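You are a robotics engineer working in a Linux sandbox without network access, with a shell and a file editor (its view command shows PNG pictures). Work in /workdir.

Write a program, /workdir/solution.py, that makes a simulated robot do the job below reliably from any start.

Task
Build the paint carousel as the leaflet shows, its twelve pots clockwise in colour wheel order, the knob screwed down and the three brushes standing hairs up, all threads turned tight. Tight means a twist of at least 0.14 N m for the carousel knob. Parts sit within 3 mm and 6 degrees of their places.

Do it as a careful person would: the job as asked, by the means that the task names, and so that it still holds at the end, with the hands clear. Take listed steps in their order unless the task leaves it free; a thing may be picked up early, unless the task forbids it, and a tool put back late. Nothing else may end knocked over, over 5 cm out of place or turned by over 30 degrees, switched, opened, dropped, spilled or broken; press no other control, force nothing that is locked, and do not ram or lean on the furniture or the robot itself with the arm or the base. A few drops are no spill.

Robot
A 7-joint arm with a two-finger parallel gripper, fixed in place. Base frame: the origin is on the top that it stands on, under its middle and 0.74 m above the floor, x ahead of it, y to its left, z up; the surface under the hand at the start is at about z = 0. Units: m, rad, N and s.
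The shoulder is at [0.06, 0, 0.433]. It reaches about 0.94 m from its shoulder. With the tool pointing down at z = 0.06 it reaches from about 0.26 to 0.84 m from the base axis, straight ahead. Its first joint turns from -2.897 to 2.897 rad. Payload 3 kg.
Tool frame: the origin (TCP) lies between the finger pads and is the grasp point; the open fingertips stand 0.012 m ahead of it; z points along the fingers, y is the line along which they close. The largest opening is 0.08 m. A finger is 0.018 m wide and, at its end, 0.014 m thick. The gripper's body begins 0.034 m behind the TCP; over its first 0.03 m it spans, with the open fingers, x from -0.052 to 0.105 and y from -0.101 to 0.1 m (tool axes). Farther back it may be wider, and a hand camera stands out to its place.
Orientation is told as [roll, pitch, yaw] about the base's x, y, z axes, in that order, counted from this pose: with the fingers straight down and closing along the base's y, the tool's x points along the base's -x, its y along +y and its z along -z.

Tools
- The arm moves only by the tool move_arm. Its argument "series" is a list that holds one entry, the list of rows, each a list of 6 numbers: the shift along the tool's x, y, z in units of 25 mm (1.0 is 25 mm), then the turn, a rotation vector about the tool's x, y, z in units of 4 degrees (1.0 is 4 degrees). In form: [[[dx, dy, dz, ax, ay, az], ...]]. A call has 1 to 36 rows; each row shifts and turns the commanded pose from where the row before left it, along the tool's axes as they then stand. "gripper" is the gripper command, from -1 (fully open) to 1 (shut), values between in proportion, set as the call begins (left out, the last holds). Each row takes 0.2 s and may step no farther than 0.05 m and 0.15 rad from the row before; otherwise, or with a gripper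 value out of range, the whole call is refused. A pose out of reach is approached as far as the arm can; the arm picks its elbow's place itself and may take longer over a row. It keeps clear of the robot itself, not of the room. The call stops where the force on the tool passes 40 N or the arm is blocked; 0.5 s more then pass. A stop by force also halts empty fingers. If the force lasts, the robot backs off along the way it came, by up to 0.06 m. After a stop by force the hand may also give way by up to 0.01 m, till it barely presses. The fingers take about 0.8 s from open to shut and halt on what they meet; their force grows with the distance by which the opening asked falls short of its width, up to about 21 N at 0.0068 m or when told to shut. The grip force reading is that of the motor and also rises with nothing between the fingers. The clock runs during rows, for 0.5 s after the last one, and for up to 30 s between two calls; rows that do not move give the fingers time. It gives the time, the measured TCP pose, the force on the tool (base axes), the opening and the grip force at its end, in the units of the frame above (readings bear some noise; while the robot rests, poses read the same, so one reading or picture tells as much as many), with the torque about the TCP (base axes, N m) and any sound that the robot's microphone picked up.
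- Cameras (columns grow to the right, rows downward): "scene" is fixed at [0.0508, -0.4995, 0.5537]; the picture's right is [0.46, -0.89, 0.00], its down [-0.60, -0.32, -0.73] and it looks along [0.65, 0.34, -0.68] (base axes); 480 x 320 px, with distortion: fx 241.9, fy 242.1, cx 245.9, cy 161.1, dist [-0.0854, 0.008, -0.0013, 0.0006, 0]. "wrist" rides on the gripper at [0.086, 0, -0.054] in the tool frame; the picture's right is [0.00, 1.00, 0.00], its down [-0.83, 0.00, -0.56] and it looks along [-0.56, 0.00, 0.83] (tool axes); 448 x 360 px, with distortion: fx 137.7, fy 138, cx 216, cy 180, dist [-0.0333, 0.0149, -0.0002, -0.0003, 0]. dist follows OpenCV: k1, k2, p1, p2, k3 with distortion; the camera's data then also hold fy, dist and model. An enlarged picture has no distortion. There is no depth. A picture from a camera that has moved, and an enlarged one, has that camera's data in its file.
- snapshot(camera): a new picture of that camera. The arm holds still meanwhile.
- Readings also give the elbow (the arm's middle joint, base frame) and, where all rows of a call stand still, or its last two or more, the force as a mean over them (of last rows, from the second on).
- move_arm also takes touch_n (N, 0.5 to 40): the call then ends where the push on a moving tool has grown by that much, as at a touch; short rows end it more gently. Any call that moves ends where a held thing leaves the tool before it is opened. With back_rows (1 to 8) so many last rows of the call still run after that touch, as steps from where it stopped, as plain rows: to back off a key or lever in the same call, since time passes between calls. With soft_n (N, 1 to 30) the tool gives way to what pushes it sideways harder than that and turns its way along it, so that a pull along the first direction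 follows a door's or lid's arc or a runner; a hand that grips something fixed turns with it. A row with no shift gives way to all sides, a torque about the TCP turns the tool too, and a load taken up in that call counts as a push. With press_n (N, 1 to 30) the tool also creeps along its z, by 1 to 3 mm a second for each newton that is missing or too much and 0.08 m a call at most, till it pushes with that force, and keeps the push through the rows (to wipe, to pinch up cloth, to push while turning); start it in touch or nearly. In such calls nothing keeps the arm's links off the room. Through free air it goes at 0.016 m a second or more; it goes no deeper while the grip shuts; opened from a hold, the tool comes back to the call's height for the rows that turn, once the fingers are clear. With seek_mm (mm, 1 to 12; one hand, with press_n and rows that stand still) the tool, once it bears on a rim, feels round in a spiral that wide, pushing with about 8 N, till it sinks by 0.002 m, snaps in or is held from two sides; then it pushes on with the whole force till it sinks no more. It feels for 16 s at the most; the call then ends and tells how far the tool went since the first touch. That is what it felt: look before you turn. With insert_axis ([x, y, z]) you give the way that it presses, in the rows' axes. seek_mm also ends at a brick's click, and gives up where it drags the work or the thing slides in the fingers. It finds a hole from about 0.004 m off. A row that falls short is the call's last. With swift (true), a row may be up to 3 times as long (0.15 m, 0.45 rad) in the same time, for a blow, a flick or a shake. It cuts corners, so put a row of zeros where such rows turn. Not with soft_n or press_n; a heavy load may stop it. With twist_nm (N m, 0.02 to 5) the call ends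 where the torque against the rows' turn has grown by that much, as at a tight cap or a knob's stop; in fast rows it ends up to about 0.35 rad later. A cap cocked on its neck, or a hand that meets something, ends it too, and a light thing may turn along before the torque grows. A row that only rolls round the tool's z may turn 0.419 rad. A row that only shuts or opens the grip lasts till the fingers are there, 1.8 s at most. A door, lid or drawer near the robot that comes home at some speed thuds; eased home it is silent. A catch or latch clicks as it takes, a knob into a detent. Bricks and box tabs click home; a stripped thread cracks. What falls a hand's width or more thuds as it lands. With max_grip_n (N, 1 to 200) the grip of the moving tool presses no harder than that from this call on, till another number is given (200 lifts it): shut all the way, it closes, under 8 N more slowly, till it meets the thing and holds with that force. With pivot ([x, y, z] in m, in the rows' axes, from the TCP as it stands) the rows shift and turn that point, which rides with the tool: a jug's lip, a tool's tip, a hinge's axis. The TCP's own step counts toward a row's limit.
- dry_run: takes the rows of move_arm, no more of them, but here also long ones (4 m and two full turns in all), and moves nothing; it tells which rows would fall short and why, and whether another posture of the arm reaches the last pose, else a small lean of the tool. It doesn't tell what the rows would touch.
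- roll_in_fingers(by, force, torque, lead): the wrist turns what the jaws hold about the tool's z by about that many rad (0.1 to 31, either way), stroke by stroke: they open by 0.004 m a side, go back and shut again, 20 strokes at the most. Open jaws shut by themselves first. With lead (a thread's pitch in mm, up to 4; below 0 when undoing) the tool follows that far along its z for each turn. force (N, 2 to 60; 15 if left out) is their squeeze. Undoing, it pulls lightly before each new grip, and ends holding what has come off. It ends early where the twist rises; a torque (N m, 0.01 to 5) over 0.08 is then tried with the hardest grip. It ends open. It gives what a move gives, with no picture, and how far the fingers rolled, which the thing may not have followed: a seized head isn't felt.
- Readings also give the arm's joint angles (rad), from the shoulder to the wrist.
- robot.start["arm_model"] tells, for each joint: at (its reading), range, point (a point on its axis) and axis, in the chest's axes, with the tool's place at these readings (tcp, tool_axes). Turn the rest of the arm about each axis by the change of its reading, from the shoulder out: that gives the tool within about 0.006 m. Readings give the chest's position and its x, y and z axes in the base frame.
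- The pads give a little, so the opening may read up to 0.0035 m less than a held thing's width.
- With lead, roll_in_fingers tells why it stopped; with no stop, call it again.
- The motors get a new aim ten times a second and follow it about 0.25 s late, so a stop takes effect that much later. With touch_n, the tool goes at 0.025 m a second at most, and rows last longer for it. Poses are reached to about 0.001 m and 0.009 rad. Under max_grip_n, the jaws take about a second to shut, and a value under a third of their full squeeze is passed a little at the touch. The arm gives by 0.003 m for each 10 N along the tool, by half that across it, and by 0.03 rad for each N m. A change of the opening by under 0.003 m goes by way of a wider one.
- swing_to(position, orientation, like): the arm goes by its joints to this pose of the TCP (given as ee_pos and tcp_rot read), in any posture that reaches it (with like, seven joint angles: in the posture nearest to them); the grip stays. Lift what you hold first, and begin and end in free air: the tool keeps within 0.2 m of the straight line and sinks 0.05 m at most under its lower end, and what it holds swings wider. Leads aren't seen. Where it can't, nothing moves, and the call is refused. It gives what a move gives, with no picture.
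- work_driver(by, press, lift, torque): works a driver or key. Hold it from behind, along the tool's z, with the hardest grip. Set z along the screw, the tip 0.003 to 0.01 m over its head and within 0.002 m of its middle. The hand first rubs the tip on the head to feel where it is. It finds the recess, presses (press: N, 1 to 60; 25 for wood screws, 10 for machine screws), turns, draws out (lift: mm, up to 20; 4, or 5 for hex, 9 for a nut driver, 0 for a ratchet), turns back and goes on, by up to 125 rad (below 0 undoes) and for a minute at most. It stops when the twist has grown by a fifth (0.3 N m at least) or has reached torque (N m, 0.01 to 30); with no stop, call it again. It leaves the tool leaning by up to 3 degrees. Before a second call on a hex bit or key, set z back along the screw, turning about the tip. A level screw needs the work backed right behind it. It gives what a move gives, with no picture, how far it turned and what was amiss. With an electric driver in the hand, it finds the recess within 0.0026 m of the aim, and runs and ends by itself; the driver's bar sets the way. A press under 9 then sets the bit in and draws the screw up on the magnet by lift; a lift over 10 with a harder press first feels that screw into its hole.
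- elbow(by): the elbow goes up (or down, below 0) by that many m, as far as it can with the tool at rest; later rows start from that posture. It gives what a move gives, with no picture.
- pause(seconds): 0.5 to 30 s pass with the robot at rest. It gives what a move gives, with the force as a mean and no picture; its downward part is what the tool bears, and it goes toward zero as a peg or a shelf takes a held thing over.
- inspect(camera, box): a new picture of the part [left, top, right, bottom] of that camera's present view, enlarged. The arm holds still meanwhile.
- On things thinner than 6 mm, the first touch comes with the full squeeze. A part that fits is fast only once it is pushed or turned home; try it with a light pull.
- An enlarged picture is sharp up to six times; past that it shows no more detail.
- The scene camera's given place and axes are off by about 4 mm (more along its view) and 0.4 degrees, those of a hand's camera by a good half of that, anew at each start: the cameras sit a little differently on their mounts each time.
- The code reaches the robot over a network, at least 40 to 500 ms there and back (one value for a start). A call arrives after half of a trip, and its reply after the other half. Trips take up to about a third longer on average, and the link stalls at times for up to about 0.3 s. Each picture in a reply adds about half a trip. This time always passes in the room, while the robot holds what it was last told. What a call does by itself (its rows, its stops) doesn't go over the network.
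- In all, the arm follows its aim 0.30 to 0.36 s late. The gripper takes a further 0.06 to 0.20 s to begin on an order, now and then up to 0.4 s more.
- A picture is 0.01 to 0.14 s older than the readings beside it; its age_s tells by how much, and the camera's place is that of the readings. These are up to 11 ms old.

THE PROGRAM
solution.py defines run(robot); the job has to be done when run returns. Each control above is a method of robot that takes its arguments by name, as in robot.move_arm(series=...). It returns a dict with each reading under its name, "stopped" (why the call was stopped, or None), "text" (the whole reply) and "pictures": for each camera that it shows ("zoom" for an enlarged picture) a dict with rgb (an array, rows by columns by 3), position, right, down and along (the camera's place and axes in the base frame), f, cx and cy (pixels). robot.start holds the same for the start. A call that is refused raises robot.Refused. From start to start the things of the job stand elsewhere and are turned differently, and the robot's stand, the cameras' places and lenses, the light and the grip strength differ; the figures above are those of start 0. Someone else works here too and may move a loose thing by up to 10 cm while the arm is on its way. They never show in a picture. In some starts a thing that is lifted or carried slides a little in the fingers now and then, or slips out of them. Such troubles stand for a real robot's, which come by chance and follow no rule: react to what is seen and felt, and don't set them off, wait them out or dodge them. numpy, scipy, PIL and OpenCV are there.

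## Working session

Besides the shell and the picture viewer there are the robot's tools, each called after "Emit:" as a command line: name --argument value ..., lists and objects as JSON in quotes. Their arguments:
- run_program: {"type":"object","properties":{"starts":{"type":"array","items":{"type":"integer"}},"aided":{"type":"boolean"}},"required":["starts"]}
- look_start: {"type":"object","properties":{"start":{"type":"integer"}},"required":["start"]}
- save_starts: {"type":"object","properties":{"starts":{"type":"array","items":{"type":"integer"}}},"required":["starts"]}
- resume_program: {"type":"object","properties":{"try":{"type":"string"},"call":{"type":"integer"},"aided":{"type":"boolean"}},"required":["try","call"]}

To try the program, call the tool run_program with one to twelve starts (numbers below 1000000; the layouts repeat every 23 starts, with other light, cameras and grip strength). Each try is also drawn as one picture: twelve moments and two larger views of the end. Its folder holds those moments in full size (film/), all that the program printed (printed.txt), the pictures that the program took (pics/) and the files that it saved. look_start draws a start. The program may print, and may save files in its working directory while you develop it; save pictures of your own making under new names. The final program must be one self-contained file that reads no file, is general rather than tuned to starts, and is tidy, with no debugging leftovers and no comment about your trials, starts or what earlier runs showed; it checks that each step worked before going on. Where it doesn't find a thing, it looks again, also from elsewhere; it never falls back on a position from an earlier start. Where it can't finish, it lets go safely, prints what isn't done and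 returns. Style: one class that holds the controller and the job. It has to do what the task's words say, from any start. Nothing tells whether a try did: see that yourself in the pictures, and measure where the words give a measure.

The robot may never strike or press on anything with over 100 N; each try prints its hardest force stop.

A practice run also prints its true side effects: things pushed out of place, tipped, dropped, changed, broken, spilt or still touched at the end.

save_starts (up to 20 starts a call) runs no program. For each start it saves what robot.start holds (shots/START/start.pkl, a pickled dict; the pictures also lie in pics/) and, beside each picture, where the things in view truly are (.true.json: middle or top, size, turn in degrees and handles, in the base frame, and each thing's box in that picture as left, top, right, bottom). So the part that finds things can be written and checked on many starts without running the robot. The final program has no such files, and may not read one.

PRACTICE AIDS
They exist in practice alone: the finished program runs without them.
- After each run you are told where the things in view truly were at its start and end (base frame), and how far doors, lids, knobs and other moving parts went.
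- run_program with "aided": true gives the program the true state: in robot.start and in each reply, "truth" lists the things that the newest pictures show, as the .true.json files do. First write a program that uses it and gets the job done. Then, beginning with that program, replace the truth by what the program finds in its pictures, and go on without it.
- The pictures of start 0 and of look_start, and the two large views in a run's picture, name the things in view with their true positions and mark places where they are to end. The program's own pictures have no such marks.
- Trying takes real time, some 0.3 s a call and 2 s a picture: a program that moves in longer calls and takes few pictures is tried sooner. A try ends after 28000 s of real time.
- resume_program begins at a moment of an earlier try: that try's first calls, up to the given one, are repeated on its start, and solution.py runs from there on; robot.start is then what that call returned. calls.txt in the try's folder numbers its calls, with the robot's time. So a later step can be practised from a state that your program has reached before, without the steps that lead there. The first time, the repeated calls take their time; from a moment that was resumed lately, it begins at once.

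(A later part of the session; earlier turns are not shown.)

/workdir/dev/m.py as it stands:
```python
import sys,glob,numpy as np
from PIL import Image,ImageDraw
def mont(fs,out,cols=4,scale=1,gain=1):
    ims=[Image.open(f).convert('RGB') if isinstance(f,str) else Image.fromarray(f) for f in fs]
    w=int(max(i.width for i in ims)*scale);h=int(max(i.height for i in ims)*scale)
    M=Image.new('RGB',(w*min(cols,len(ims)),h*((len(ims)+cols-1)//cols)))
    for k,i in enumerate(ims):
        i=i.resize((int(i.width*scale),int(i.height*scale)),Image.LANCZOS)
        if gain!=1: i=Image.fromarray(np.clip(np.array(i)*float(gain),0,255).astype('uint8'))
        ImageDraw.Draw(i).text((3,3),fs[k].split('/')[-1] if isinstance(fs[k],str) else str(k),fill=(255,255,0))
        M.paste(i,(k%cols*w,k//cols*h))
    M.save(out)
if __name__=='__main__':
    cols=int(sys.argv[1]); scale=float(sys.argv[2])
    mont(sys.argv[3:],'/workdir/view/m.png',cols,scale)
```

```bash
cd /workdir; cat src/50_move.py
```

```text
    # ------------------------------------------------------------ moving

    def read(self, reading):
        """Takes in the robot's reply; notices when the held part has left the hand."""
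        self.reading = reading
        self.tcp, self.joints = np.array(reading["ee_pos"]), np.array(reading["joint angles"])
        self.axes = Rotation.from_euler("xyz", reading["tcp_rot"]).as_matrix() @ TOOL_DOWN
        about = bearing(self.tcp) - self.joints[4] - self.joints[6]
        yaw = about + wrap(np.arctan2(-self.axes[0, 1], self.axes[1, 1]) - about)
        self.pose = np.r_[self.tcp, yaw, np.arctan2(self.axes[2, 0], -self.axes[2, 2])]
        self.opening = reading["gripper_width"]
        if self.held and self.opening < max(self.held.shape.grip[0], .005):
            part, self.held = self.held, None
            part.state, part.xy, part.z, part.tilt = "lost", self.tcp[:2], 0., 0.
            raise RuntimeError(f"the {part.name} slipped out of the fingers")
        return reading

    def follow(self, poses, **options):
        """Runs the tool through the poses; False if it was stopped."""
        poses = np.vstack([self.line(start, end, .045) for start, end in zip([self.pose, *poses], poses)])
        for first in range(0, len(poses), 35):
            rows, place, axes = [], self.tcp, self.axes
            for pose in poses[first:first + 35]:
                goal = tool_axes(pose[3], pose[4])
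                turn = Rotation.from_matrix(axes.T @ goal).as_rotvec(degrees=True)
                rows.append([float(n) for n in (*((pose[:3] - place) @ axes / .025), *(turn / 4))])
                place, axes = pose[:3], goal
            if self.read(self.robot.move_arm(series=[rows + [[0.] * 6]], **options))["stopped"]:
                return False
            if np.linalg.norm(self.tcp - place) > .012:
                return False
        return True

    @staticmethod
    def line(start, end, step=.025):
        """Poses on the straight way from start (left out) to end."""
        count = max(np.linalg.norm(end[:3] - start[:3]) / step, np.linalg.norm(end[3:] - start[3:]) / .12, 1)
        return np.linspace(start, end, int(np.ceil(count)) + 1)[1:]

    @staticmethod
    def arc(start, end, step=.025, bulge=0.):
        """Poses on a way that curves round the arm's base, bulging outward by so much."""
        polar = [np.r_[np.linalg.norm(pose[:2] - WAIST), bearing(pose), pose[2:]] for pose in (start, end)]
        change = polar[1] - polar[0]
        length = np.linalg.norm([abs(change[0]) + 3 * abs(bulge), change[1] * max(polar[0][0], polar[1][0]),
                                 change[2]])
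        count = int(np.ceil(max(length / step, np.linalg.norm(change[3:]) / .11, 1)))
        way = np.linspace(*polar, count + 1)[1:]
        way[:, 0] += bulge * np.sin(np.linspace(0, np.pi, count + 1)[1:])
        return np.c_[WAIST + way[:, :1] * heading(way[:, 1]), way[:, 2:]]

    def go(self, pose):
        if not self.follow(self.line(self.pose, pose)):
            raise RuntimeError("the arm was held up")

    def feel(self, pose, step=.005, force=4.):
        """Moves slowly and stops at a touch; False if there was one."""
        return self.follow(self.line(self.pose, pose, step), touch_n=force)

    def settle(self, pose):
        """Takes out the arm's small errors at a pose."""
        for _ in range(2):
            if np.linalg.norm(self.tcp - pose[:3]) > .0008:
                self.follow(self.line(self.pose, pose))

    def seek(self):
        """Presses the held part down and feels round till it sinks."""
        self.read(self.robot.move_arm(series=[[[0.] * 6] * 3], press_n=7, seek_mm=3,
                                      insert_axis=(-self.axes[2]).tolist()))

    def set_jaws(self, opening):
        """Opens the jaws to a width; 0 shuts them hard."""
        command = float(np.clip(1 - 2 * opening / JAW_SPAN, -1, 1))
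        self.read(self.robot.move_arm(series=[[[0.] * 6] * 3], gripper=command))

    def swing(self, pose, joints):
        """Goes to a pose in the given posture, by the joints, if that way is clear."""
        way = np.linspace(self.joints, joints, 16)
        tcp, tool, _, _ = self.forward(way)
        if self.hand_gaps(tcp, tool, self.opening, self.load()).min() < .02 or self.arm_gaps(way).min() < .01:
            return False
        turn = Rotation.from_matrix(tool_axes(pose[3], pose[4]) @ TOOL_DOWN).as_euler("xyz")
        try:
            reading = self.robot.swing_to(position=pose[:3].tolist(), orientation=turn.tolist(),
                                          like=joints.tolist())
        except self.robot.Refused:
            return False
        self.read(self.robot.pause(seconds=.5))
        return not reading["stopped"]

    def within_reach(self, poses):
        """As inverse, after shifting the poses that it misses toward the middle of the arm's range."""
        def solve(poses):
            joints, reached = self.inverse(poses)
            return joints, reached & (self.arm_gaps(joints)[:, :len(STAND_COLUMNS)].min(1) > .01)

        poses = poses.copy()
        joints, reached = solve(poses)
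        step = .012 * heading(bearing(poses)) * np.sign(.55 - np.linalg.norm(poses[:, :2] - WAIST, axis=1))[:, None]
        for count in range(1, 12):
            missed = np.flatnonzero(~reached)
            if len(missed):
                shifted = poses[missed] + np.c_[count * step[missed], np.zeros((len(missed), 3))]
                postures, better = solve(shifted)
                poses[missed[better]], joints[missed[better]], reached[missed] = shifted[better], postures[better], better
        return poses, joints, reached

    def plan_travel(self, goal):
        """The lowest safe way to a pose: the legs up, across and down, and the posture after the second."""
        load, start = self.load(), self.pose
        local = np.vstack([HAND, finger_points(self.opening)] + ([] if load is None else [load]))
        hang = max(-(local @ tool_axes(0., pose[4]).T)[:, 2].min() for pose in (start, goal))
        far = np.linalg.norm(goal[:2] - start[:2]) > .02 or np.abs(goal[3:] - start[3:]).max() > .1
        levels = np.arange(.075 + hang if far else min(start[2], goal[2]), .56, .025)

        def roomy(gaps, margin):
            return np.all(gaps >= np.minimum(gaps[[0, -1]].min(0) - .002, margin))

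        for margin, bulge in ((.025, 0), (.025, -.06), (.025, .06), (.02, -.15), (.008, 0)):
            for level in levels:
                ends = [np.r_[pose[:2], max(level, pose[2]), pose[3:]] for pose in (start, goal)]
                legs = [self.line(start, ends[0]), self.arc(*ends, bulge=bulge), self.line(ends[1], goal)]
                across = slice(len(legs[0]) - 1, -len(legs[2]))
                if not roomy(self.pose_gaps(np.vstack(legs)[across], self.opening, load), margin):
                    continue
                way, joints, reached = self.within_reach(np.vstack(legs))
                if not reached[across.start + 3 if margin < .01 else 0:].all():
                    continue
                gaps = np.c_[self.pose_gaps(way, self.opening, load), self.arm_gaps(joints)]
                between = np.vstack([start] + [self.line(*pair, .02) for pair in zip([start, *way], [*way, goal])])
                if (gaps[across][-1].min() > MIN_GAP and roomy(gaps[across], margin) and roomy(gaps, margin / 3)
                        and roomy(self.pose_gaps(between, self.opening, load), margin / 4)):
                    return np.split(way, [across.start + 1, across.stop]), joints[across][-1]
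        raise RuntimeError("there is no clear way for the arm")

    def travel(self, goal):
        """Goes up, across and down to a pose."""
        (up, across, down), posture = self.plan_travel(goal)
        if up[-1, 2] > self.tcp[2] + .002 and not self.follow(up):
            raise RuntimeError("the arm was held up")
        arrived = self.follow(across)
        if self.reading["stopped"] and np.linalg.norm(self.reading["ft_force"]) > 10:
            raise RuntimeError("the arm met something on its way")
        arrived &= np.abs(self.pose[3:] - goal[3:]).max() < .04
        if not arrived or np.abs(self.joints - posture).max() > .45:
            if not self.swing(across[-1], posture) and not arrived:
                raise RuntimeError("the arm cannot get there")
        if np.linalg.norm(self.tcp - goal[:3]) > .002 and not self.follow(down):
            raise RuntimeError("the arm was held up")

    def look_down(self, xy, height, lean=.35, back=0., turn=None):
        """Puts the camera over a place, or back from it, at this height or as near to that as is safe."""
        side = bearing(xy)
        turns = np.arange(-1.75, 3.4, .25)
        wish = self.pose[3] - bearing(self.pose) if turn is None else turn
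        yaws = side + turns[np.argsort(np.abs(turns - wish))][:None if turn is None else 5]
        inward = heading(side) * np.sign(.55 - np.linalg.norm(xy - WAIST))
        options = sorted(((rise, shift) for rise in np.arange(0, .55 - height, .04) for shift in (0, .04, .08, .12)),
                         key=lambda option: option[0] + 2 * option[1])
        for rise, shift in options:
            camera = np.c_[xy + shift * inward - back * heading(yaws), height + rise + 0 * yaws]
            poses = np.c_[camera - tool_axes(yaws, lean) @ CAMERA, yaws, lean + 0 * yaws]
            ahead = np.arctan2(np.sum((xy - camera[:, :2]) * heading(yaws), 1), min(height - .04, .15) + rise)
            poses = poses[(ahead + lean < .8) & (self.pose_gaps(poses, self.opening, self.load()).min(1) > .025)]
            if len(poses):
                joints, reached = self.inverse(poses)
                poses = poses[reached & (joints[:, 5] > .1) & (self.arm_gaps(joints).min(1) > .025)]
            if len(poses):
                self.travel(poses[0])
                return
        raise RuntimeError("the camera cannot get a view from above")

    # ------------------------------------------------------------ planning grips

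    def way_out(self, pose, opening, load, lift, skip):
        """Poses that lead from a pose up into free air: a lift, maybe a step aside, then up."""
        local = np.vstack([HAND, finger_points(opening)] + ([] if load is None else [load]))
        clear = max(.068 - (local @ tool_axes(0., pose[4]).T)[:, 2].min(), pose[2] + lift + .03)
        asides = [np.zeros(2)] + [distance * heading(pose[3] + k * np.pi / 4)
                                  for distance in (.02, .045, .08, .12) for k in (4, 0, 3, 5, 1, 7, 2, 6)]
        best = None
        for aside in asides:
            for rise in (lift, lift + .02)[:1 + aside.any()]:
                corners = [pose + np.r_[0, 0, rise, 0, 0], pose + np.r_[aside, rise, 0, 0],
                           np.r_[pose[:2] + aside, clear, pose[3:]]]
                above = np.r_[corners[2][:2], max(clear, .26), pose[3:]]
                way = np.vstack([corners[:1], self.line(corners[0], corners[1], .012),
                                 self.line(corners[1], above, .018)])
                gap = self.pose_gaps(way, opening, load, skip).min()
                if gap > MIN_GAP and (best is None or gap > best[0] + .002):
                    best = gap, corners if aside.any() else corners[2:]
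            if best and best[0] > min(.008, self.pose_gaps(pose[None], opening, None, skip).min() - .002):
                break

    def wriggle_out(self, start, opening, load, skip):
        """As way_out, for the tightest places: searches in small shifts and turns, the roomiest first."""
        unit = np.array([.005, .005, .005, .035, .035])
        moves = np.mgrid[-1:2, -1:2, :2, -1:2, -1:2].reshape(5, -1).T
        moves = moves[np.abs(moves).sum(1) <= 2]
        ways, front = {(0,) * 5: [start]}, [(0., (0,) * 5)]
        for _ in range(70):
            parents = [front.pop()[1] for _ in front[:4]]
            children = {child: parent for parent in parents for child in map(tuple, parent + moves)
                        if child not in ways}
            if not children:
                break
            cells = list(children)
            poses = start + unit * cells
            gaps = self.pose_gaps(poses, opening, load, skip).min(1)
            joints, reached = self.inverse(poses)
            gaps = np.minimum(gaps, self.arm_gaps(joints).min(1)) * reached
            scores = np.minimum(gaps, .02) + .15 * np.linalg.norm(poses[:, :3] - start[:3], axis=1)
            ways.update({cell: ways[children[cell]] + [pose] for cell, pose in zip(cells, poses)})
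            front = sorted(front + [(scores[k], cells[k]) for k in np.flatnonzero(gaps > MIN_GAP)])
            best = np.argmax(scores * (gaps > .012))
            if gaps[best] > .012 and self.leads_up([poses[best]], opening, load, skip):
                return ways[cells[best]]
        return None

    def grips(self, part, hold, xy, z, step=.087):
        """The clear poses in which the hand can hold a part at a place, as (cost, pose), best first."""
        side = bearing(xy)
        turns = np.arange(-1.85, 3.5, step) if hold.yaw is None else .8 + wrap(hold.yaw - side - .8)
        poses = grip_poses(part.shape, hold, xy, z, side + turns)
        gaps = self.pose_gaps(poses, self.jaw_opening(part) + 2 * abs(hold.sweep), skip=[part.name])
        poses, gaps = poses[gaps.min(1) > MIN_GAP], gaps[gaps.min(1) > MIN_GAP]
        if not len(poses) or abs(poses[0, 4]) > 1.65:
            return []
        joints, reached = self.inverse(poses)
        gaps = np.c_[gaps, self.arm_gaps(joints).min(1)]
        slack = np.minimum(joints - self.model["range"][:, 0], self.model["range"][:, 1] - joints).min(1)
        costs = ((np.maximum(.018 - gaps, 0) / .01)**2).sum(1) + np.maximum(.35 - slack, 0) * 3
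        costs += .05 * np.abs(poses[:, 3] - side - self.pose[3] + bearing(self.pose)) + .1 * np.abs(joints[:, 4])
        return [(costs[k], poses[k]) for k in np.argsort(costs) if reached[k] and gaps[k].min() > MIN_GAP]

    def plan_reach(self, part, hold, xy, z):
        """The best way for the hand to take a part from a place, or to leave it there; None if there is none."""
        form, skip = part.shape, [part.name]
        opening, load = self.jaw_opening(part) + 2 * abs(hold.sweep), self.load_points(part, hold)
        on_post = z > .02 and np.linalg.norm(xy - self.foot.xy) < .025
        lift = POST.top + .012 - z if on_post else max(form.free, .02 * (z > .02))
        for cost, pose in self.grips(part, hold, xy, z)[:12]:
            clear = max(lift, (load @ tool_axes(0., pose[4]).T)[:, 2].max() + .017)
            full = self.way_out(pose, 2 * form.grip[0], load, lift, skip)
            empty = full and self.way_out(pose, opening, None, clear, skip)
            if (empty and self.leads_up(full, 2 * form.grip[0], load, skip)
                    and self.leads_up(empty, opening, None, skip)):
                return Record(pose=pose, opening=opening, full=full, empty=empty, hold=hold, xy=xy, z=z, cost=cost)
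        return None

    def leads_up(self, corners, opening, load, skip):
        """Whether the arm can follow a way out, and go on from its end to a travelling height."""
        onward = self.line(corners[-1], np.r_[corners[-1][:2], max(corners[-1][2], .27), corners[-1][3:]])
        way, joints, reached = self.within_reach(np.vstack([*corners, onward]))
        return (reached.all() and np.allclose(way[:len(corners)], corners) and self.arm_gaps(joints).min() > MIN_GAP
                and self.pose_gaps(way[len(corners):], opening, load, skip).min() > MIN_GAP)

    @staticmethod
    def jaw_opening(part):
        return 2 * part.shape.grip[0] + (.012 if part.kind == "pot" else .016)

    def holds(self, part, leans):
        """The grips on a part as it stands or lies, best first, high enough for the fingertips."""
        form, floor = part.shape, part.z * (part.z > .02)
        options = [(lean, 0., None, 0.) for lean in leans]
        if part.tilt:
            options = [(lean, sign * part.tilt, None if part.tilt == np.pi else part.facing + np.pi * (sign < 0), 0.)
                       for sign in (1, -1) for lean in (.85, .72, .45, .25, 0, -.25, -.45, -.55)]
            options.sort(key=lambda option: abs(option[0] - option[1]) + (part.kind == "brush" and option[1] < 0))
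        elif part.z == 0 and form.radius < .02:
            spare = (JAW_SPAN - self.jaw_opening(part)) / 2
            options += [(lean, 0., None, sweep) for lean in leans for sweep in (spare, -spare)]
        for lean, tilt, yaw, sweep in options:
            turn, shift = stance(form, np.zeros(2), part.z, tilt)
            point = np.array([0, 0, form.grip[1] if np.cos(tilt) > -.5 else form.height - form.grip[1]])
            height = (shift + turn @ point)[2] - floor
            thin = height < .008
            tip = .012 * np.cos(lean) + .0095 * abs(np.sin(lean)) + (.0008 if thin else .0025)
            rise = max(tip - height, .004 * (abs(tilt) == np.pi / 2))
            if sweep and abs(lean) > .4:
                rise = max(rise, form.height - form.grip[1] + .002)
            hold = Record(offset=point + rise * turn[2], lean=lean - tilt, tilt=tilt, yaw=yaw, sweep=sweep)
            x, _, z = self.load_points(part, hold).T
            meets_palm = ((z < -.0335) & (x > -.054) & (x < .0205)).any()
            if not meets_palm and (not thin or abs(lean) < (.5 if tilt else .1)):
                yield hold

    def plan_drop(self, part, hold, xy, z, tilt=0.):
        """The way to leave a part at a place, let go as low as the hand can take it; or None."""
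        hold = changed(hold, tilt=tilt, yaw=None, sweep=0.)
        tips = (finger_points(0) @ tool_axes(0., hold.lean + tilt).T)[:, 2].min()
        lowest = max(z, .001 - tips - grip_poses(part.shape, hold, xy, 0, 0)[0, 2])
        highest = POST.shoulder - .008 if z > .02 and part.kind in SEATS else .01 * (z == 0)
        for height in np.arange(lowest, max(highest, lowest + .001), .004):
            plan = self.plan_reach(part, hold, xy, height)
            if plan:
                plan.cost += (height - z) * (60 if z else 300)
                return plan
        return None

    def plan_rest(self, part, hold, spots):
        """The way to leave a part at one of these spots: standing if it can be done, else lying."""
        tilts = (np.pi / 2, -np.pi / 2)
        tilts = tilts + (1.2, -1.2) if part.kind == "brush" else (0., .2, -.2, .35, -.35) + tilts
        for tilt in tilts:
            for xy in spots:
                plan = self.plan_drop(part, hold, xy, 0, tilt)
                if plan:
                    plan.cost += 6 * abs(tilt)
                    return plan
        return None

    def plan_move(self, part, leans, plan_leaving):
        """The way to take a part with the grip that also suits its leaving; or None."""
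        best = None
        for rank, hold in enumerate(self.holds(part, leans)):
            handicap = 6 + .03 * rank if hold.sweep else .4 * rank
            if best and best[0] < handicap:
                break
            take = self.plan_reach(part, hold, part.xy, part.z)
            leave = take and (best is None or take.cost + handicap < best[0]) and plan_leaving(hold)
            if leave and (best is None or take.cost + leave.cost + handicap < best[0]):
                best = take.cost + leave.cost + handicap, take

    def plan_tight(self, part, plan_leaving):
        """As plan_move, for a part so hemmed in that the hand has to wriggle in and out."""
        form = part.shape
        grips = [(cost + bool(hold.sweep), pose, hold) for hold in self.holds(part, np.arange(-.6, 1.21, .05))
                 for cost, pose in self.grips(part, hold, part.xy, part.z, .044)[:1]]
        for cost, pose, hold in sorted(grips, key=lambda grip: grip[0])[:10]:
            opening = self.jaw_opening(part) + 2 * abs(hold.sweep)
            empty = self.wriggle_out(pose, opening, None, [])
            full = empty and self.wriggle_out(pose + [0, 0, form.free if part.z else .003, 0, 0], 2 * form.grip[0],
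                                              self.load_points(part, hold), [part.name])
            if full and plan_leaving(hold):
                return Record(pose=pose, opening=opening, full=full, empty=empty, hold=hold, cost=cost)
        return None

    def free_spots(self, part, near):
        """Places on the table with room for a part and the hand, best first."""
        grid = np.stack(np.meshgrid(*[np.arange(a, b, .02) for a, b in zip(*self.bounds)]), -1).reshape(-1, 2)
        radius, reach = max(part.shape.radius, part.shape.height / 2), np.linalg.norm(grid - WAIST, axis=1)
        grid = grid[self.open_ground(grid) & self.on_table(grid, radius + .06) & (reach > .3) & (reach < .72)
                    & (np.linalg.norm(grid - self.foot.xy, axis=1) > .21 + radius)]
        column = np.stack([np.c_[grid, np.full(len(grid), z)] for z in (.012, .08)], 1)
        room = self.gaps(column, radius + .06, [part.name]).min(1) + .06
        cost = np.linalg.norm(grid - near, axis=1) - 6 * room
        spots = []
        for xy in grid[np.argsort(cost)][:150]:
            if all(np.linalg.norm(xy - other) > .06 for other in spots):
                spots.append(xy)
        return spots[:6]
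```

```bash
cd /workdir; cat src/60_job.py
```

```text
    # ------------------------------------------------------------ handling parts

    def take(self, part, plan_taking):
        """Picks a part up in the way that plan_taking gives; False if there is none."""
        form = part.shape
        for attempt in range(5):
            plan = plan_taking()
            if plan is None:
                return False
            self.set_jaws(plan.opening)
            self.travel(plan.empty[-1])
            if attempt < 2 and self.follow_moves():
                continue
            facing = part.facing
            self.measure_part(part)
            yaw = plan.pose[3] + (plan.hold.yaw is not None) * wrap(part.facing - facing)
            pose = grip_poses(form, plan.hold, part.xy, part.z, yaw)[0]
            way_in = np.array([pose, *(plan.empty + (pose - plan.pose))])
            if self.pose_gaps(way_in, plan.opening, skip=[part.name]).min() > .002:
                break
        else:
            raise RuntimeError(f"the {part.name} does not keep still")
        if np.linalg.norm(self.pose - plan.empty[-1]) > .03:
            self.travel(way_in[-1])
        self.settle(way_in[-1])
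        self.go_in(way_in)
        self.settle(pose)
        self.grip(part)
        turn, origin = stance(form, part.xy, part.z, plan.hold.tilt, self.pose[3])
        self.hold = changed(plan.hold, offset=(self.tcp - origin) @ turn * [1, 0, 1],
                            lean=self.pose[4] - plan.hold.tilt, sweep=0., outline=None)
        self.held, part.state = part, "held"
        self.way_back = list(plan.full + (pose - plan.pose))
        if part.kind != "brush":
            self.learn_hold(True)
        lift = min(form.free, plan.full[0][2] - plan.pose[2])
        self.follow(self.line(self.pose, pose + [0, 0, lift, 0, 0], .006))
        self.back_out()
        return True

    def grip(self, part):
        """Shuts the jaws hard, and makes sure by their opening that they have the part."""
        self.set_jaws(0)
        if abs(self.opening + .0007 - 2 * part.shape.grip[0]) > .003:
            part.state = "lost"
            self.set_jaws(self.jaw_opening(part))
            raise RuntimeError(f"the jaws missed the {part.name}")

    def go_in(self, corners):
        """Feels its way through these corners, from the last to the first, and notes them for the way back."""
        self.way_back = [corners[-1]]
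        for corner in corners[-2::-1]:
            if not self.feel(corner, .01) and np.linalg.norm(self.tcp - corner[:3]) > .002:
                raise RuntimeError("the hand touched something on its way in")
            self.way_back.insert(0, corner)

    def back_out(self):
        """Leaves a tight place by the corners that were noted on the way in."""
        while self.way_back:
            if self.way_back[0][2] > self.tcp[2] - .003:
                self.go(self.way_back[0])
            self.way_back.pop(0)

    def pose_for(self, xy, z, yaw):
        """The pose that has the held part's lowest point at this place."""
        return grip_poses(self.held.shape, self.hold, xy, z, yaw)[0]

    def underside(self):
        return self.tcp[2] - self.pose_for(self.tcp[:2], 0, 0)[2]

    def bring(self, plan_leaving):
        """Carries the held part over the place where it is to be left; returns the plan for that."""
        for _ in range(4):
            plan = plan_leaving(self.hold)
            if plan is None:
                raise RuntimeError(f"the hand cannot leave the {self.held.name} as it now holds it")
            self.travel(plan.full[-1])
            if not self.measure_hold():
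                break
        self.hold.tilt = plan.hold.tilt
        self.go_in(plan.full)
        return plan

    def insert(self, plan, rim, depth):
        """Lowers the held part past a rim that may catch it."""
        firm, yaw = self.held.kind in SEATS, plan.pose[3]
        hover, misses = rim + (.024 if self.held.kind == "brush" else .005), 0
        for _ in range(8):
            aim = plan.xy + .0012 * (misses > 1 and not firm) * heading(yaw + misses * np.pi / 2)
            for z in (hover + .007, hover):
                if not self.feel(self.pose_for(aim, z, yaw)) and self.underside() > hover + .009:
                    raise RuntimeError(f"something is in the way of the {self.held.name}")
            if self.measure_hold():
                continue
            self.feel(self.pose_for(aim, rim - depth - .001, yaw), .002, 4. + 2 * (misses > 0 and not firm))
            if self.underside() > rim - depth + .0012 and not self.measure_hold() and firm:
                self.seek()
            if self.underside() < rim - depth + .0012:
                return
            misses += 1
        raise RuntimeError(f"the {self.held.name} does not go in")

    def lower(self, z, seated):
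        """Lowers the held part straight down to a height; if it is to be seated there, till it bears."""
        def step_to(height):
            return self.pose + np.r_[.00015 * np.array(self.reading["ft_force"][:2]), height - self.underside(), 0, 0]

        on_post, in_hole, stalls = self.held.kind in SEATS and z > .02, self.held.kind == "brush" and z > .02, 0
        for _ in range(14):
            before = self.underside()
            if before < z + .005 or self.feel(step_to(z + .004 * seated), force=6. + 3 * stalls * on_post):
                break
            if on_post and abs(self.underside() - POST.shoulder) < .005:
                self.seek()
            elif self.underside() > before - .003:
                stalls += 1
                if stalls > 1 + 2 * on_post:
                    break
        if self.underside() > z + .007:
            self.measure_hold()
        if self.underside() > z + .007:
            raise RuntimeError(f"the {self.held.name} is held up on its way down")
        for _ in range(3 * seated):
            before = self.underside()
            self.feel(step_to(z - (.005 if in_hole else .002)), .0015, 3.)
            if not z + .0008 < self.underside() < before - .0005:
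                break
        if in_hole and self.underside() < z - .0035:
            raise RuntimeError(f"the {self.held.name} has missed its hole")

    def release(self, plan, z, state):
        """Lets the held part go where it is, and leaves it."""
        part, self.held = self.held, None
        part.xy, part.z, part.tilt, part.state = plan.xy, z, 0., state
        shift = np.r_[self.tcp[:2] - plan.pose[:2], 0, self.pose[3:] - plan.pose[3:]]
        self.way_back = [corner + shift for corner in plan.empty]
        self.set_jaws(self.jaw_opening(part))
        self.follow(self.line(self.pose, self.pose + [0, 0, .012 * (len(plan.empty) == 1), 0, 0], .006))
        self.back_out()

    def put_down(self, spots):
        """Leaves the held part on the table at the first of these spots that the hand can use."""
        part = self.held
        plan = self.bring(lambda hold: self.plan_rest(part, hold, spots))
        self.lower(plan.z, plan.z < .001)
        self.release(plan, 0., "loose")
        if abs(plan.hold.tilt) > 1 or not self.sits(part, part.xy, 0., .008):
            part.state = "lost"

    def move_aside(self, part):
        """Carries a part to an open place on the table, and sets it upright as far as the hand can."""
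        def plan_leaving(hold):
            return self.plan_rest(part, hold, spots[:3])

        spots = self.free_spots(part, part.xy)
        if not self.take(part, lambda: self.plan_move(part, UPRIGHT, plan_leaving)
                         or self.plan_tight(part, plan_leaving)):
            part.state = "lost"
            raise RuntimeError(f"the hand cannot get at the {part.name}")
        self.put_down(spots)

    # ------------------------------------------------------------ the job

    def make_room(self):
        """Moves away the parts that the turntable would land on, cover or hem in."""
        def in_the_way(part):
            away = np.linalg.norm(part.xy - self.foot.xy)
            if not .14 + part.shape.face[0] < away < .25:
                return away < .25
            self.reserved = [(*self.foot.xy, .128, SEATS["turntable"], .08)]
            plan = self.plan_move(part, UPRIGHT, lambda hold: Record(cost=0))
            self.reserved = []
            return plan is None or plan.cost > 5

        for _ in range(8):
            self.measure_post()
            crowding = [part for part in self.parts.values()
                        if part.state == "loose" and part.kind not in ("turntable", "brush") and in_the_way(part)]
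            if not crowding:
                return
            self.move_aside(max(crowding, key=lambda part: part.shape.face[1]))
        raise RuntimeError("there is no room for the turntable")

    def plan_turn(self, turn, lift):
        """The pot by which the hand can draw the turntable round by this angle, and the hand's poses; or None."""
        turns = np.linspace(0, turn, 12)
        mounted = [pot for pot in self.pots if pot.state == "mounted"]
        for pot in sorted(mounted, key=lambda pot: pot.xy @ self.leaflet.back):
            hold, opening = next(self.holds(pot, [0.])), self.jaw_opening(pot)
            places = self.foot.xy + [turn_z(angle)[:2, :2] @ (pot.xy - self.foot.xy) for angle in turns]
            for _, pose in self.grips(pot, hold, pot.xy, pot.z)[:8]:
                way = grip_poses(pot.shape, hold, places, pot.z, pose[3] + turns)
                joints, reached = self.inverse(way)
                gap = min(self.pose_gaps(way, opening, skip=WHEEL).min(), self.arm_gaps(joints).min())
                if (reached.all() and gap > .008
                        and all(self.leads_up([end + lift], opening, None, WHEEL) for end in way[[0, -1]])):
                    return pot, way
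        return None

    def free_pocket(self, pot):
        """Turns the turntable if a pot's pocket is hemmed in between its neighbours and the leaflet."""
        xy, lift = self.pockets[list(WHEEL).index(pot.name)], np.array([0, 0, .05, 0, 0])
        aside = np.arctan2((xy - self.foot.xy) @ self.leaflet.along, (xy - self.foot.xy) @ self.leaflet.back)
        plan = self.plan_drop(pot, next(self.holds(changed(pot, tilt=0.), [0.])), xy, POCKETS.floor)
        hemmed_in = abs(aside) < .65 and (plan is None or plan.cost > 4)
        turning = hemmed_in and self.plan_turn(np.copysign(.9, aside) - aside, lift)
        if turning:
            other, way = turning
            self.set_jaws(self.jaw_opening(other))
            self.travel(way[0] + lift)
            self.settle(way[0] + lift)
            self.go_in([way[0], way[0] + lift])
            self.grip(other)
            self.follow(way[1:], touch_n=8.)
            self.way_back = [self.pose + lift]
            self.set_jaws(self.jaw_opening(other))
            self.back_out()
            self.measure_post()
            self.read_wheel()

    def hardest_hole(self, brush):
        """The empty hole of the block that would be hardest to fill once the others are."""
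        def cost(xy):
            self.reserved = [(*other, .006, BRUSH_HOLES.floor, BRUSH_HOLES.floor + brush.shape.height)
                             for other in self.holes if other is not xy]
            plans = [self.plan_drop(brush, hold, xy, BRUSH_HOLES.floor) for hold in holds]
            self.reserved = []
            return min((plan.cost + 3 * rank for rank, plan in enumerate(plans) if plan), default=np.inf)

        holds = list(self.holds(changed(brush, tilt=0., z=brush.shape.rest), UPRIGHT[:5]))
        return max(self.holes, key=cost)

    def place_for(self, part):
        """Measures where a part belongs: xy, the height of its underside there, and the rim that it must pass."""
        if part.kind == "pot":
            if self.pockets is None:
                self.read_wheel()
            self.free_pocket(part)
            return self.pockets[list(WHEEL).index(part.name)], POCKETS.floor, POCKETS.rim
        if part.kind == "brush":
            self.read_block()
            return self.hardest_hole(part), BRUSH_HOLES.floor, BRUSH_HOLES.rim
        if part.kind == "turntable":
            self.make_room()
        elif part.kind in ("washer", "sleeve"):
            self.measure_post()
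        return self.foot.xy, SEATS[part.kind], POST.top

    def mount(self, part):
        """Puts a part in its place; one that stands or lies awkwardly is first set up in the open."""
        def plan_leaving(hold):
            if part.kind != "knob":
                return self.plan_drop(part, hold, xy, seat)
            return self.plan_drop(part, hold, xy, seat + .003) if abs(hold.lean) < .06 else None

        xy, seat, rim = self.place_for(part)
        overturned = part.tilt > 1 and part.shape.printed
        if overturned or not self.take(part, lambda: self.plan_move(part, part.shape.leans, plan_leaving)):
            self.move_aside(part)
            return
        plan = self.bring(plan_leaving)
        self.insert(plan, rim, .003 if part.kind == "knob" else .0055)
        if part.kind == "knob":
            self.held, part.state, part.xy, part.z, part.tilt = None, "mounted", xy, seat, 0.
            self.screw_down(part)
            return
        self.lower(plan.z, plan.z < seat + .001)
        self.release(plan, seat, "mounted")
        if part.kind == "pot":
            self.read_wheel()
        elif not self.sits(part, xy, seat):
            part.state = "lost"
        if part.state != "mounted":
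            raise RuntimeError(f"the {part.name} does not sit in its place")

    def screw_down(self, knob):
        """Lets the knob settle on the post, runs it down its thread and turns it tight."""
        self.set_jaws(self.jaw_opening(knob))
        self.settle(np.r_[knob.xy, self.pose[2:]])
        for _ in range(6):
            height = self.tcp[2]
            reading = self.read(self.robot.roll_in_fingers(by=15, force=30, torque=.19, lead=POST.lead_mm))
            if reading["stopped"] or self.tcp[2] > height - .001:
                break
        self.tighten(knob)

    def tighten(self, knob):
        """Turns the knob on in small steps with the hardest grip, until the wrist feels that it is tight."""
        pose = np.r_[self.foot.xy, knob.z + knob.shape.grip[1] + .001, bearing(self.foot.xy) + .5, 0]
        self.set_jaws(self.jaw_opening(knob))
        self.back_out()
        self.way_back = [pose + [0, 0, .05, 0, 0]]
        self.travel(self.way_back[0])
        self.feel(pose)
        self.grip(knob)
        twists = [0., 0.]
        while len(twists) < 30 and self.twist < POST.tight + .06:
            twists.append(self.read(self.robot.move_arm(series=[[[0, 0, 0, 0, 0, .4]]]))["ft_torque"][2])
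            self.twist = max(self.twist, np.mean(twists[-3:]))
        self.set_jaws(self.jaw_opening(knob))
        self.back_out()
        if not self.sits(knob, knob.xy, knob.z):
            self.twist = 0.
            raise RuntimeError("the knob is not down on the block")

    def undone(self):
        """The parts whose steps are still to be done, in the leaflet's order."""
        return [part for part in self.parts.values()
                if part.state != "mounted" or part.kind == "knob" and self.twist < POST.tight + .01]

    def step(self, part):
        """Does the next thing that a part needs."""
        part.tries += 1
        if part.kind == "foot":
            self.get_bearings(part.tries)
        elif part.state == "lost":
            part.sought = True
            self.find(part)
            part.sought = False
        elif part.state == "loose":
            self.mount(part)
        else:
            self.tighten(part)

    def recover(self):
        """After a setback: backs out, frees the hand and measures the carousel afresh."""
        self.back_out()
        if self.held:
            self.put_down(self.free_spots(self.held, self.tcp[:2]))
        if self.foot.state == "mounted":
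            self.measure_post()
        if self.parts["turntable"].state == "mounted":
            self.read_wheel()

    def let_go(self):
        """Sets down whatever is still held right where it is, and lifts the hand clear."""
        part, self.held, self.way_back = self.held, None, []
        if part:
            self.feel(np.r_[self.tcp[:2], .015, self.pose[3:]])
            part.state, part.xy = "lost", self.tcp[:2]
            self.set_jaws(self.jaw_opening(part))
        self.feel(np.r_[self.tcp[:2], max(self.tcp[2], .33), self.pose[3:]], force=10.)

    def build(self):
        """Works through the leaflet, going back to any step that has come undone."""
        setbacks = 0
        while self.undone() and self.undone()[0].tries < MAX_TRIES and setbacks < MAX_TRIES:
            try:
                if setbacks > 2:
                    self.let_go()
                if setbacks:
                    self.recover()
                setbacks, undone = 0, self.undone()
                self.step(next((part for part in undone if part.state == "lost" and not part.sought), undone[0]))
                if not self.undone():
                    self.read_wheel()
            except (RuntimeError, self.robot.Refused) as error:
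                print(f"Setback: {error}")
                setbacks += 1
        self.let_go()
        names = ", ".join(part.name for part in self.undone())
        print(f"Not done: {names}." if names else f"The carousel is built; the knob took {self.twist:.2f} N m.")


def run(robot):
    CarouselBuilder(robot).build()
```

```bash
cd /workdir/dev; cat a44.py; cat ed.py; cat tail.py; cat off.py
```

```text
from off import *
import re,os
# re-run every find_rack call of a batch offline
for d in sorted(glob.glob('/workdir/runs/03[68]_start*')):
    run=os.path.basename(d); L=open(d+'/log.txt',errors='ignore').read().split('\n'); s=shots(run); ns=[]; cnt=0
    later=state(sorted(glob.glob(d+'/state_0*.pkl'))[2]) if len(glob.glob(d+'/state_0*.pkl'))>2 else None
    for l in L:
        m=re.search(r'#(\d+) inspect',l)
        if m: ns.append(int(m.group(1)))
        if '> survey' in l: ns=[]
        if '< survey' in l: sv=list(ns)
        if '> find_rack' in l:
            cnt+=1
            if cnt==1 or cnt>7: continue
            two='view,view' in l; use=ns[-2:] if two else sv
            c=state_at(run,ns[-1])
            if c.rack is None or not hasattr(c,'bounds'):
                c=later; c.rack=None
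                for p in c.parts.values(): p.state,p.xy='lost',None
            c.opening=.026 if two else .08
            views=[c.make_view(pic(s[n])) for n in use]
            mx=[]; ml=cv2.minMaxLoc
            def spy(a): r=ml(a); mx.append(r[1]); return r
            cv2.minMaxLoc=spy; old=c.rack; c.find_rack(views); cv2.minMaxLoc=ml
            print(run[-3:],ns[-1],len(use),'%.2f'%max(mx),None if old is None else old.xy,None if c.rack is old else c.rack.xy,[b.state[:3]+str(np.round(b.xy,3) if b.xy is not None else '') for b in c.brushes])
import glob
def rep(old,new,count=1):
    hits=[(p,open(p).read()) for p in sorted(glob.glob('/workdir/src/*.py'))]
    hits=[(p,s) for p,s in hits if old in s]
    assert len(hits)==1 and hits[0][1].count(old)==count,(len(hits),[h[1].count(old) for h in hits],old)
    open(hits[0][0],'w').write(hits[0][1].replace(old,new))
def setdef(name,text):
    """replace a method (4-space indent) or function by name"""
    import re
    for p in sorted(glob.glob('/workdir/src/*.py')):
        s=open(p).read()
        m=re.search(r'^( *)(@staticmethod\n *)?def %s\(.*\n((\1 +.*)?\n)*'%name,s,re.M)
        if m:
            body=m.group(0); tail=body[len(body.rstrip('\n')):]
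            open(p,'w').write(s[:m.start()]+(text.strip('\n')+tail if text else '')+s[m.end():]); return
    raise KeyError(name)
def after(name,text):
    import re
    for p in sorted(glob.glob('/workdir/src/*.py')):
        s=open(p).read()
        m=re.search(r'^( *)(@staticmethod\n *)?def %s\(.*\n((\1 +.*)?\n)*'%name,s,re.M)
        if m:
            e=m.start()+len(m.group(0).rstrip('\n'))
            open(p,'w').write(s[:e]+('\n\n' if m.group(1) else '\n\n\n')+text.strip('\n')+s[e:]); return
    raise KeyError(name)


# ================================================================ DEV ONLY
import pickle, time, traceback, base64, sys, os, zlib
STATE = None
DEVOPT = {}
#STATE_HERE
np.set_printoptions(precision=4, suppress=True, linewidth=220)
LOG = open("log.txt", "w")
DEPTH = [0]


def log(*a):
    LOG.write("  " * DEPTH[0] + " ".join(str(x) for x in a) + "\n"); LOG.flush()


def short(x):
    if isinstance(x, Record):
        if hasattr(x, "name"): return x.name + ("" if not hasattr(x, "score") else "@%s z%.4f t%.2f f%.2f s%.2f" % (x.xy, x.z, x.tilt, x.facing, x.score))
        if hasattr(x, "rgb"): return "view"
        if hasattr(x, "pose"): return "plan(%s cost %.2f z %.3f tilt %.2f n%d/%d)" % (x.pose, x.cost, getattr(x, "z", -1), x.hold.tilt, len(x.full), len(x.empty))
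        if hasattr(x, "offset"): return "hold(%s %.3f)" % (x.offset, x.lean)
        return "rec"
    if callable(x): return "fn"
    if isinstance(x, (list, tuple)) and len(x) > 4: return "[%d]" % len(x)
    if isinstance(x, (list, tuple)): return "[" + ",".join(short(y) for y in x[:8]) + "]"
    if isinstance(x, dict): return "{" + ",".join(k + ":" + short(v) for k, v in x.items()) + "}"
    if isinstance(x, np.ndarray): return str(x) if x.size < 14 and x.dtype != object else "arr%s" % (x.shape,)
    if isinstance(x, (float, np.floating)): return "%.4f" % x
    return str(x)


class Spy:
    def __init__(self, robot):
        self._r, self.n, self.start, self.Refused, self.truth = robot, DEVOPT.get("call", 0), robot.start, robot.Refused, {}
        self.keep(robot.start)

    def keep(self, r):
        t = r.get("truth")
        if t:
            for th in (t["things"] if isinstance(t, dict) else t):
                self.truth[th["name"]] = (self.n, th)

    def __getattr__(self, name):
        f = getattr(self._r, name)

        def call(**k):
            self.n += 1
            r = f(**k)
            self.keep(r)
            a = {q: v for q, v in k.items() if q != "series"}
            if name == "inspect": log("#%d inspect" % self.n, a["box"])
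            else:
                log("#%d %s t=%.0f rows=%s" % (self.n, name, r["t"], len(k["series"][0]) if "series" in k else ""), short(a) if name != "swing_to" else "", r["ee_pos"], "F", r.get("mean force", r["ft_force"]), "T", r["ft_torque"], "w", r["gripper_width"], r["finger_force"],
                    "STOP " + r["stopped"][:60] if r["stopped"] else "", {q: v for q, v in r.items() if q not in ("t", "ee_pos", "tcp_rot", "ft_force", "mean force", "ft_torque", "gripper_width", "finger_force", "joint angles", "elbow", "chest position", "chest axes", "stopped", "text", "pictures", "truth") and "joints allow" not in q} or "",
                    *[l for l in r["text"].split("\n") if "sound" in l or "heard" in l])
            return r
        return call


NAMES = {"foot": "carousel foot", "washer": "bronze washer", "turntable": "pot turntable", "sleeve": "spacer sleeve", "block": "brush block", "knob": "carousel knob"}
QUIET = set("grips go_in hide_fixtures hide_brushes measure_brush sight_post holds leads_up standing undone outline_in slide_onto fit_part hide_others floors berths plan_rest free_spots back_out grip fit_turned search_hold within_reach plan_travel colour_share edge_score plan_drop sharpen set_post view_held forward inverse obstacles gaps hand_gaps pose_gaps arm_gaps load_points load make_view balance hide eye project chart on_table open_ground edges read follow line arc go feel settle set_jaws way_out plan_reach jaw_opening usual_hold pose_for underside loose hide_tall hide_part snap fit".split())


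def wrapm(name, f):
    def g(self, *a, **k):
        if name in ("step",):
            d = {q: v for q, v in self.__dict__.items() if q not in ("robot", "reading", "views")}
            pickle.dump(d, open("state_%04d.pkl" % self.robot.n, "wb"))
        log(">", name, *[short(x) + (" " + x.state if name == "step" else "") for x in a], *["%s=%s" % (q, short(v)) for q, v in k.items()])
        DEPTH[0] += 1; t = time.process_time()
        try:
            r = f(self, *a, **k)
        except Exception as e:
            DEPTH[0] -= 1
            log("! %s %r" % (name, e)); raise
        DEPTH[0] -= 1
        t = time.process_time() - t
        extra = ""
        if name in ("measure_hold", "learn_hold"): extra = short(self.hold)
        if name == "measure_post": extra = short(self.foot.xy)
        if name == "calibrate": extra = short(self.lens)
        if name == "read_wheel": extra = "p0 %s centre %s" % (self.pockets[0], self.pockets.mean(0))
        if name == "read_block": extra = short(self.holes)
        if name == "tighten": extra = "twist %.3f" % self.twist
        if name == "find_all": extra = "lost " + short([p.name for p in self.parts.values() if p.state == "lost"])
        part = a[1][0] if name == "locate" else self.foot if name == "measure_post" else self.held if name in ("measure_hold", "learn_hold") else None
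        if part is not None:
            th = self.robot.truth.get(NAMES.get(part.name, part.name + " paint pot"))
            if th:
                extra += " TRUE@%d %s" % (th[0], {q: v for q, v in th[1].items() if q not in ("name", "box")})
                if name in ("measure_hold", "learn_hold"):
                    extra += " EST %s" % (self.tcp - self.axes @ tool_axes(0., self.hold.lean).T @ (self.hold.offset - [0, 0, part.shape.solids[-1][2] / 2]))
        if part is not None and part.kind == "brush":
            extra += " TRUE " + str([(n, th["centre"], th["tilt"]) for k, (n, th) in self.robot.truth.items() if "brush" in k and "block" not in k and "rack" not in k and n > self.robot.n - 3])
        if r is not None or extra or t > 1.5: log("<", name, short(r) if r is not None else "", extra, "cpu %.1f" % t if t > 1.5 else "")
        return r
    return g


def devfit(self, views, outlines, place, guess, *a, **k):
    x, support = _fit(self, views, outlines, place, guess, *a, **k)
    who = sys._getframe(1).f_code.co_name
    log("fit", who, short(x), "support %.2f" % support)
    if len(views) == 1:
        turn, shift = place(x)
        im = np.clip(views[0].rgb, 0, 255).astype("uint8")
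        im[views[0].clear == 0] //= 2
        im = cv2.resize(im, None, fx=1.5, fy=1.5, interpolation=cv2.INTER_CUBIC)
        for p in (self.project(views[0], outlines[0][0] @ turn.T + shift) + .5) * 1.5 - .5:
            if np.abs(p).max() < 3000: cv2.circle(im, tuple(int(round(v * 16)) for v in p), 16, (255, 0, 255), -1, cv2.LINE_AA, 4)
        cv2.putText(im, "%.2f" % support, (4, 40), 0, .6, (255, 255, 0), 1)
        fn = "f%04d_%s.jpg" % (self.robot.n, who)
        if support >= BEST.get(fn, -1):
            BEST[fn] = support
            cv2.imwrite(fn, im[..., ::-1])
    return x, support


BEST = {}
_fit = CarouselBuilder.fit
CarouselBuilder.fit = devfit
for _n, _f in list(vars(CarouselBuilder).items()):
    if callable(_f) and not _n.startswith("_") and _n not in QUIET and not isinstance(_f, staticmethod):
        setattr(CarouselBuilder, _n, wrapm(_n, _f))


def run(robot):
    spy = Spy(robot)
    try:
        if STATE:
            c = CarouselBuilder.__new__(CarouselBuilder)
            c.__dict__.update(pickle.loads(zlib.decompress(base64.b64decode(STATE))))
            for p in c.parts.values(): p.shape = SHAPES[p.kind]
            c.robot = spy; c.read(spy.start)
        else:
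            c = CarouselBuilder(spy)
        DEVOPT.get("pre", lambda c: None)(c)
        c.build()
    except Exception:
        log(traceback.format_exc()); print(traceback.format_exc()[-120:])
    log("cpu total %.0f" % time.process_time())
import sys,glob,json,pickle,numpy as np,cv2
sys.path.insert(0,'/workdir/dev')
import sol
from sol import *
from m import mont
from types import SimpleNamespace as NS
np.set_printoptions(precision=4,suppress=True,linewidth=200)
def pic(f):
    j=json.load(open(f[:-4]+'.json')); j['rgb']=cv2.imread(f)[...,::-1].copy(); return j
def fresh(s):
    st=pickle.load(open(f'/workdir/shots/{s}/start.pkl','rb')); return sol.CarouselBuilder(NS(start=st))
def state(f):
    c=CarouselBuilder.__new__(CarouselBuilder); c.__dict__.update(pickle.load(open(f,'rb')))
    for p in c.parts.values(): p.shape=SHAPES[p.kind]
    return c
def zooms(run): return sorted(glob.glob(sorted(glob.glob(f'/workdir/runs/{run}*'),key=len)[0]+'/pics/*zoom.png'),key=lambda f:int(f.split('/')[-1].split('_')[0]))
import re
def shots(run):
    d=sorted(glob.glob(f'/workdir/runs/{run}*'),key=len)[0]
    n=[int(m) for m in re.findall(r"#(\d+) inspect",open(d+"/log.txt",errors="ignore").read())]; z=zooms(run)
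    return dict(zip(n,z[len(z)-len(n):] if len(z)==len(n)+1 else z))
def state_at(run,n):
    d=sorted(glob.glob(f'/workdir/runs/{run}*'),key=len)[0]
    return state([f for f in sorted(glob.glob(d+'/state_[0-9]*.pkl')) if int(f[-8:-4])<=n][-1])
```

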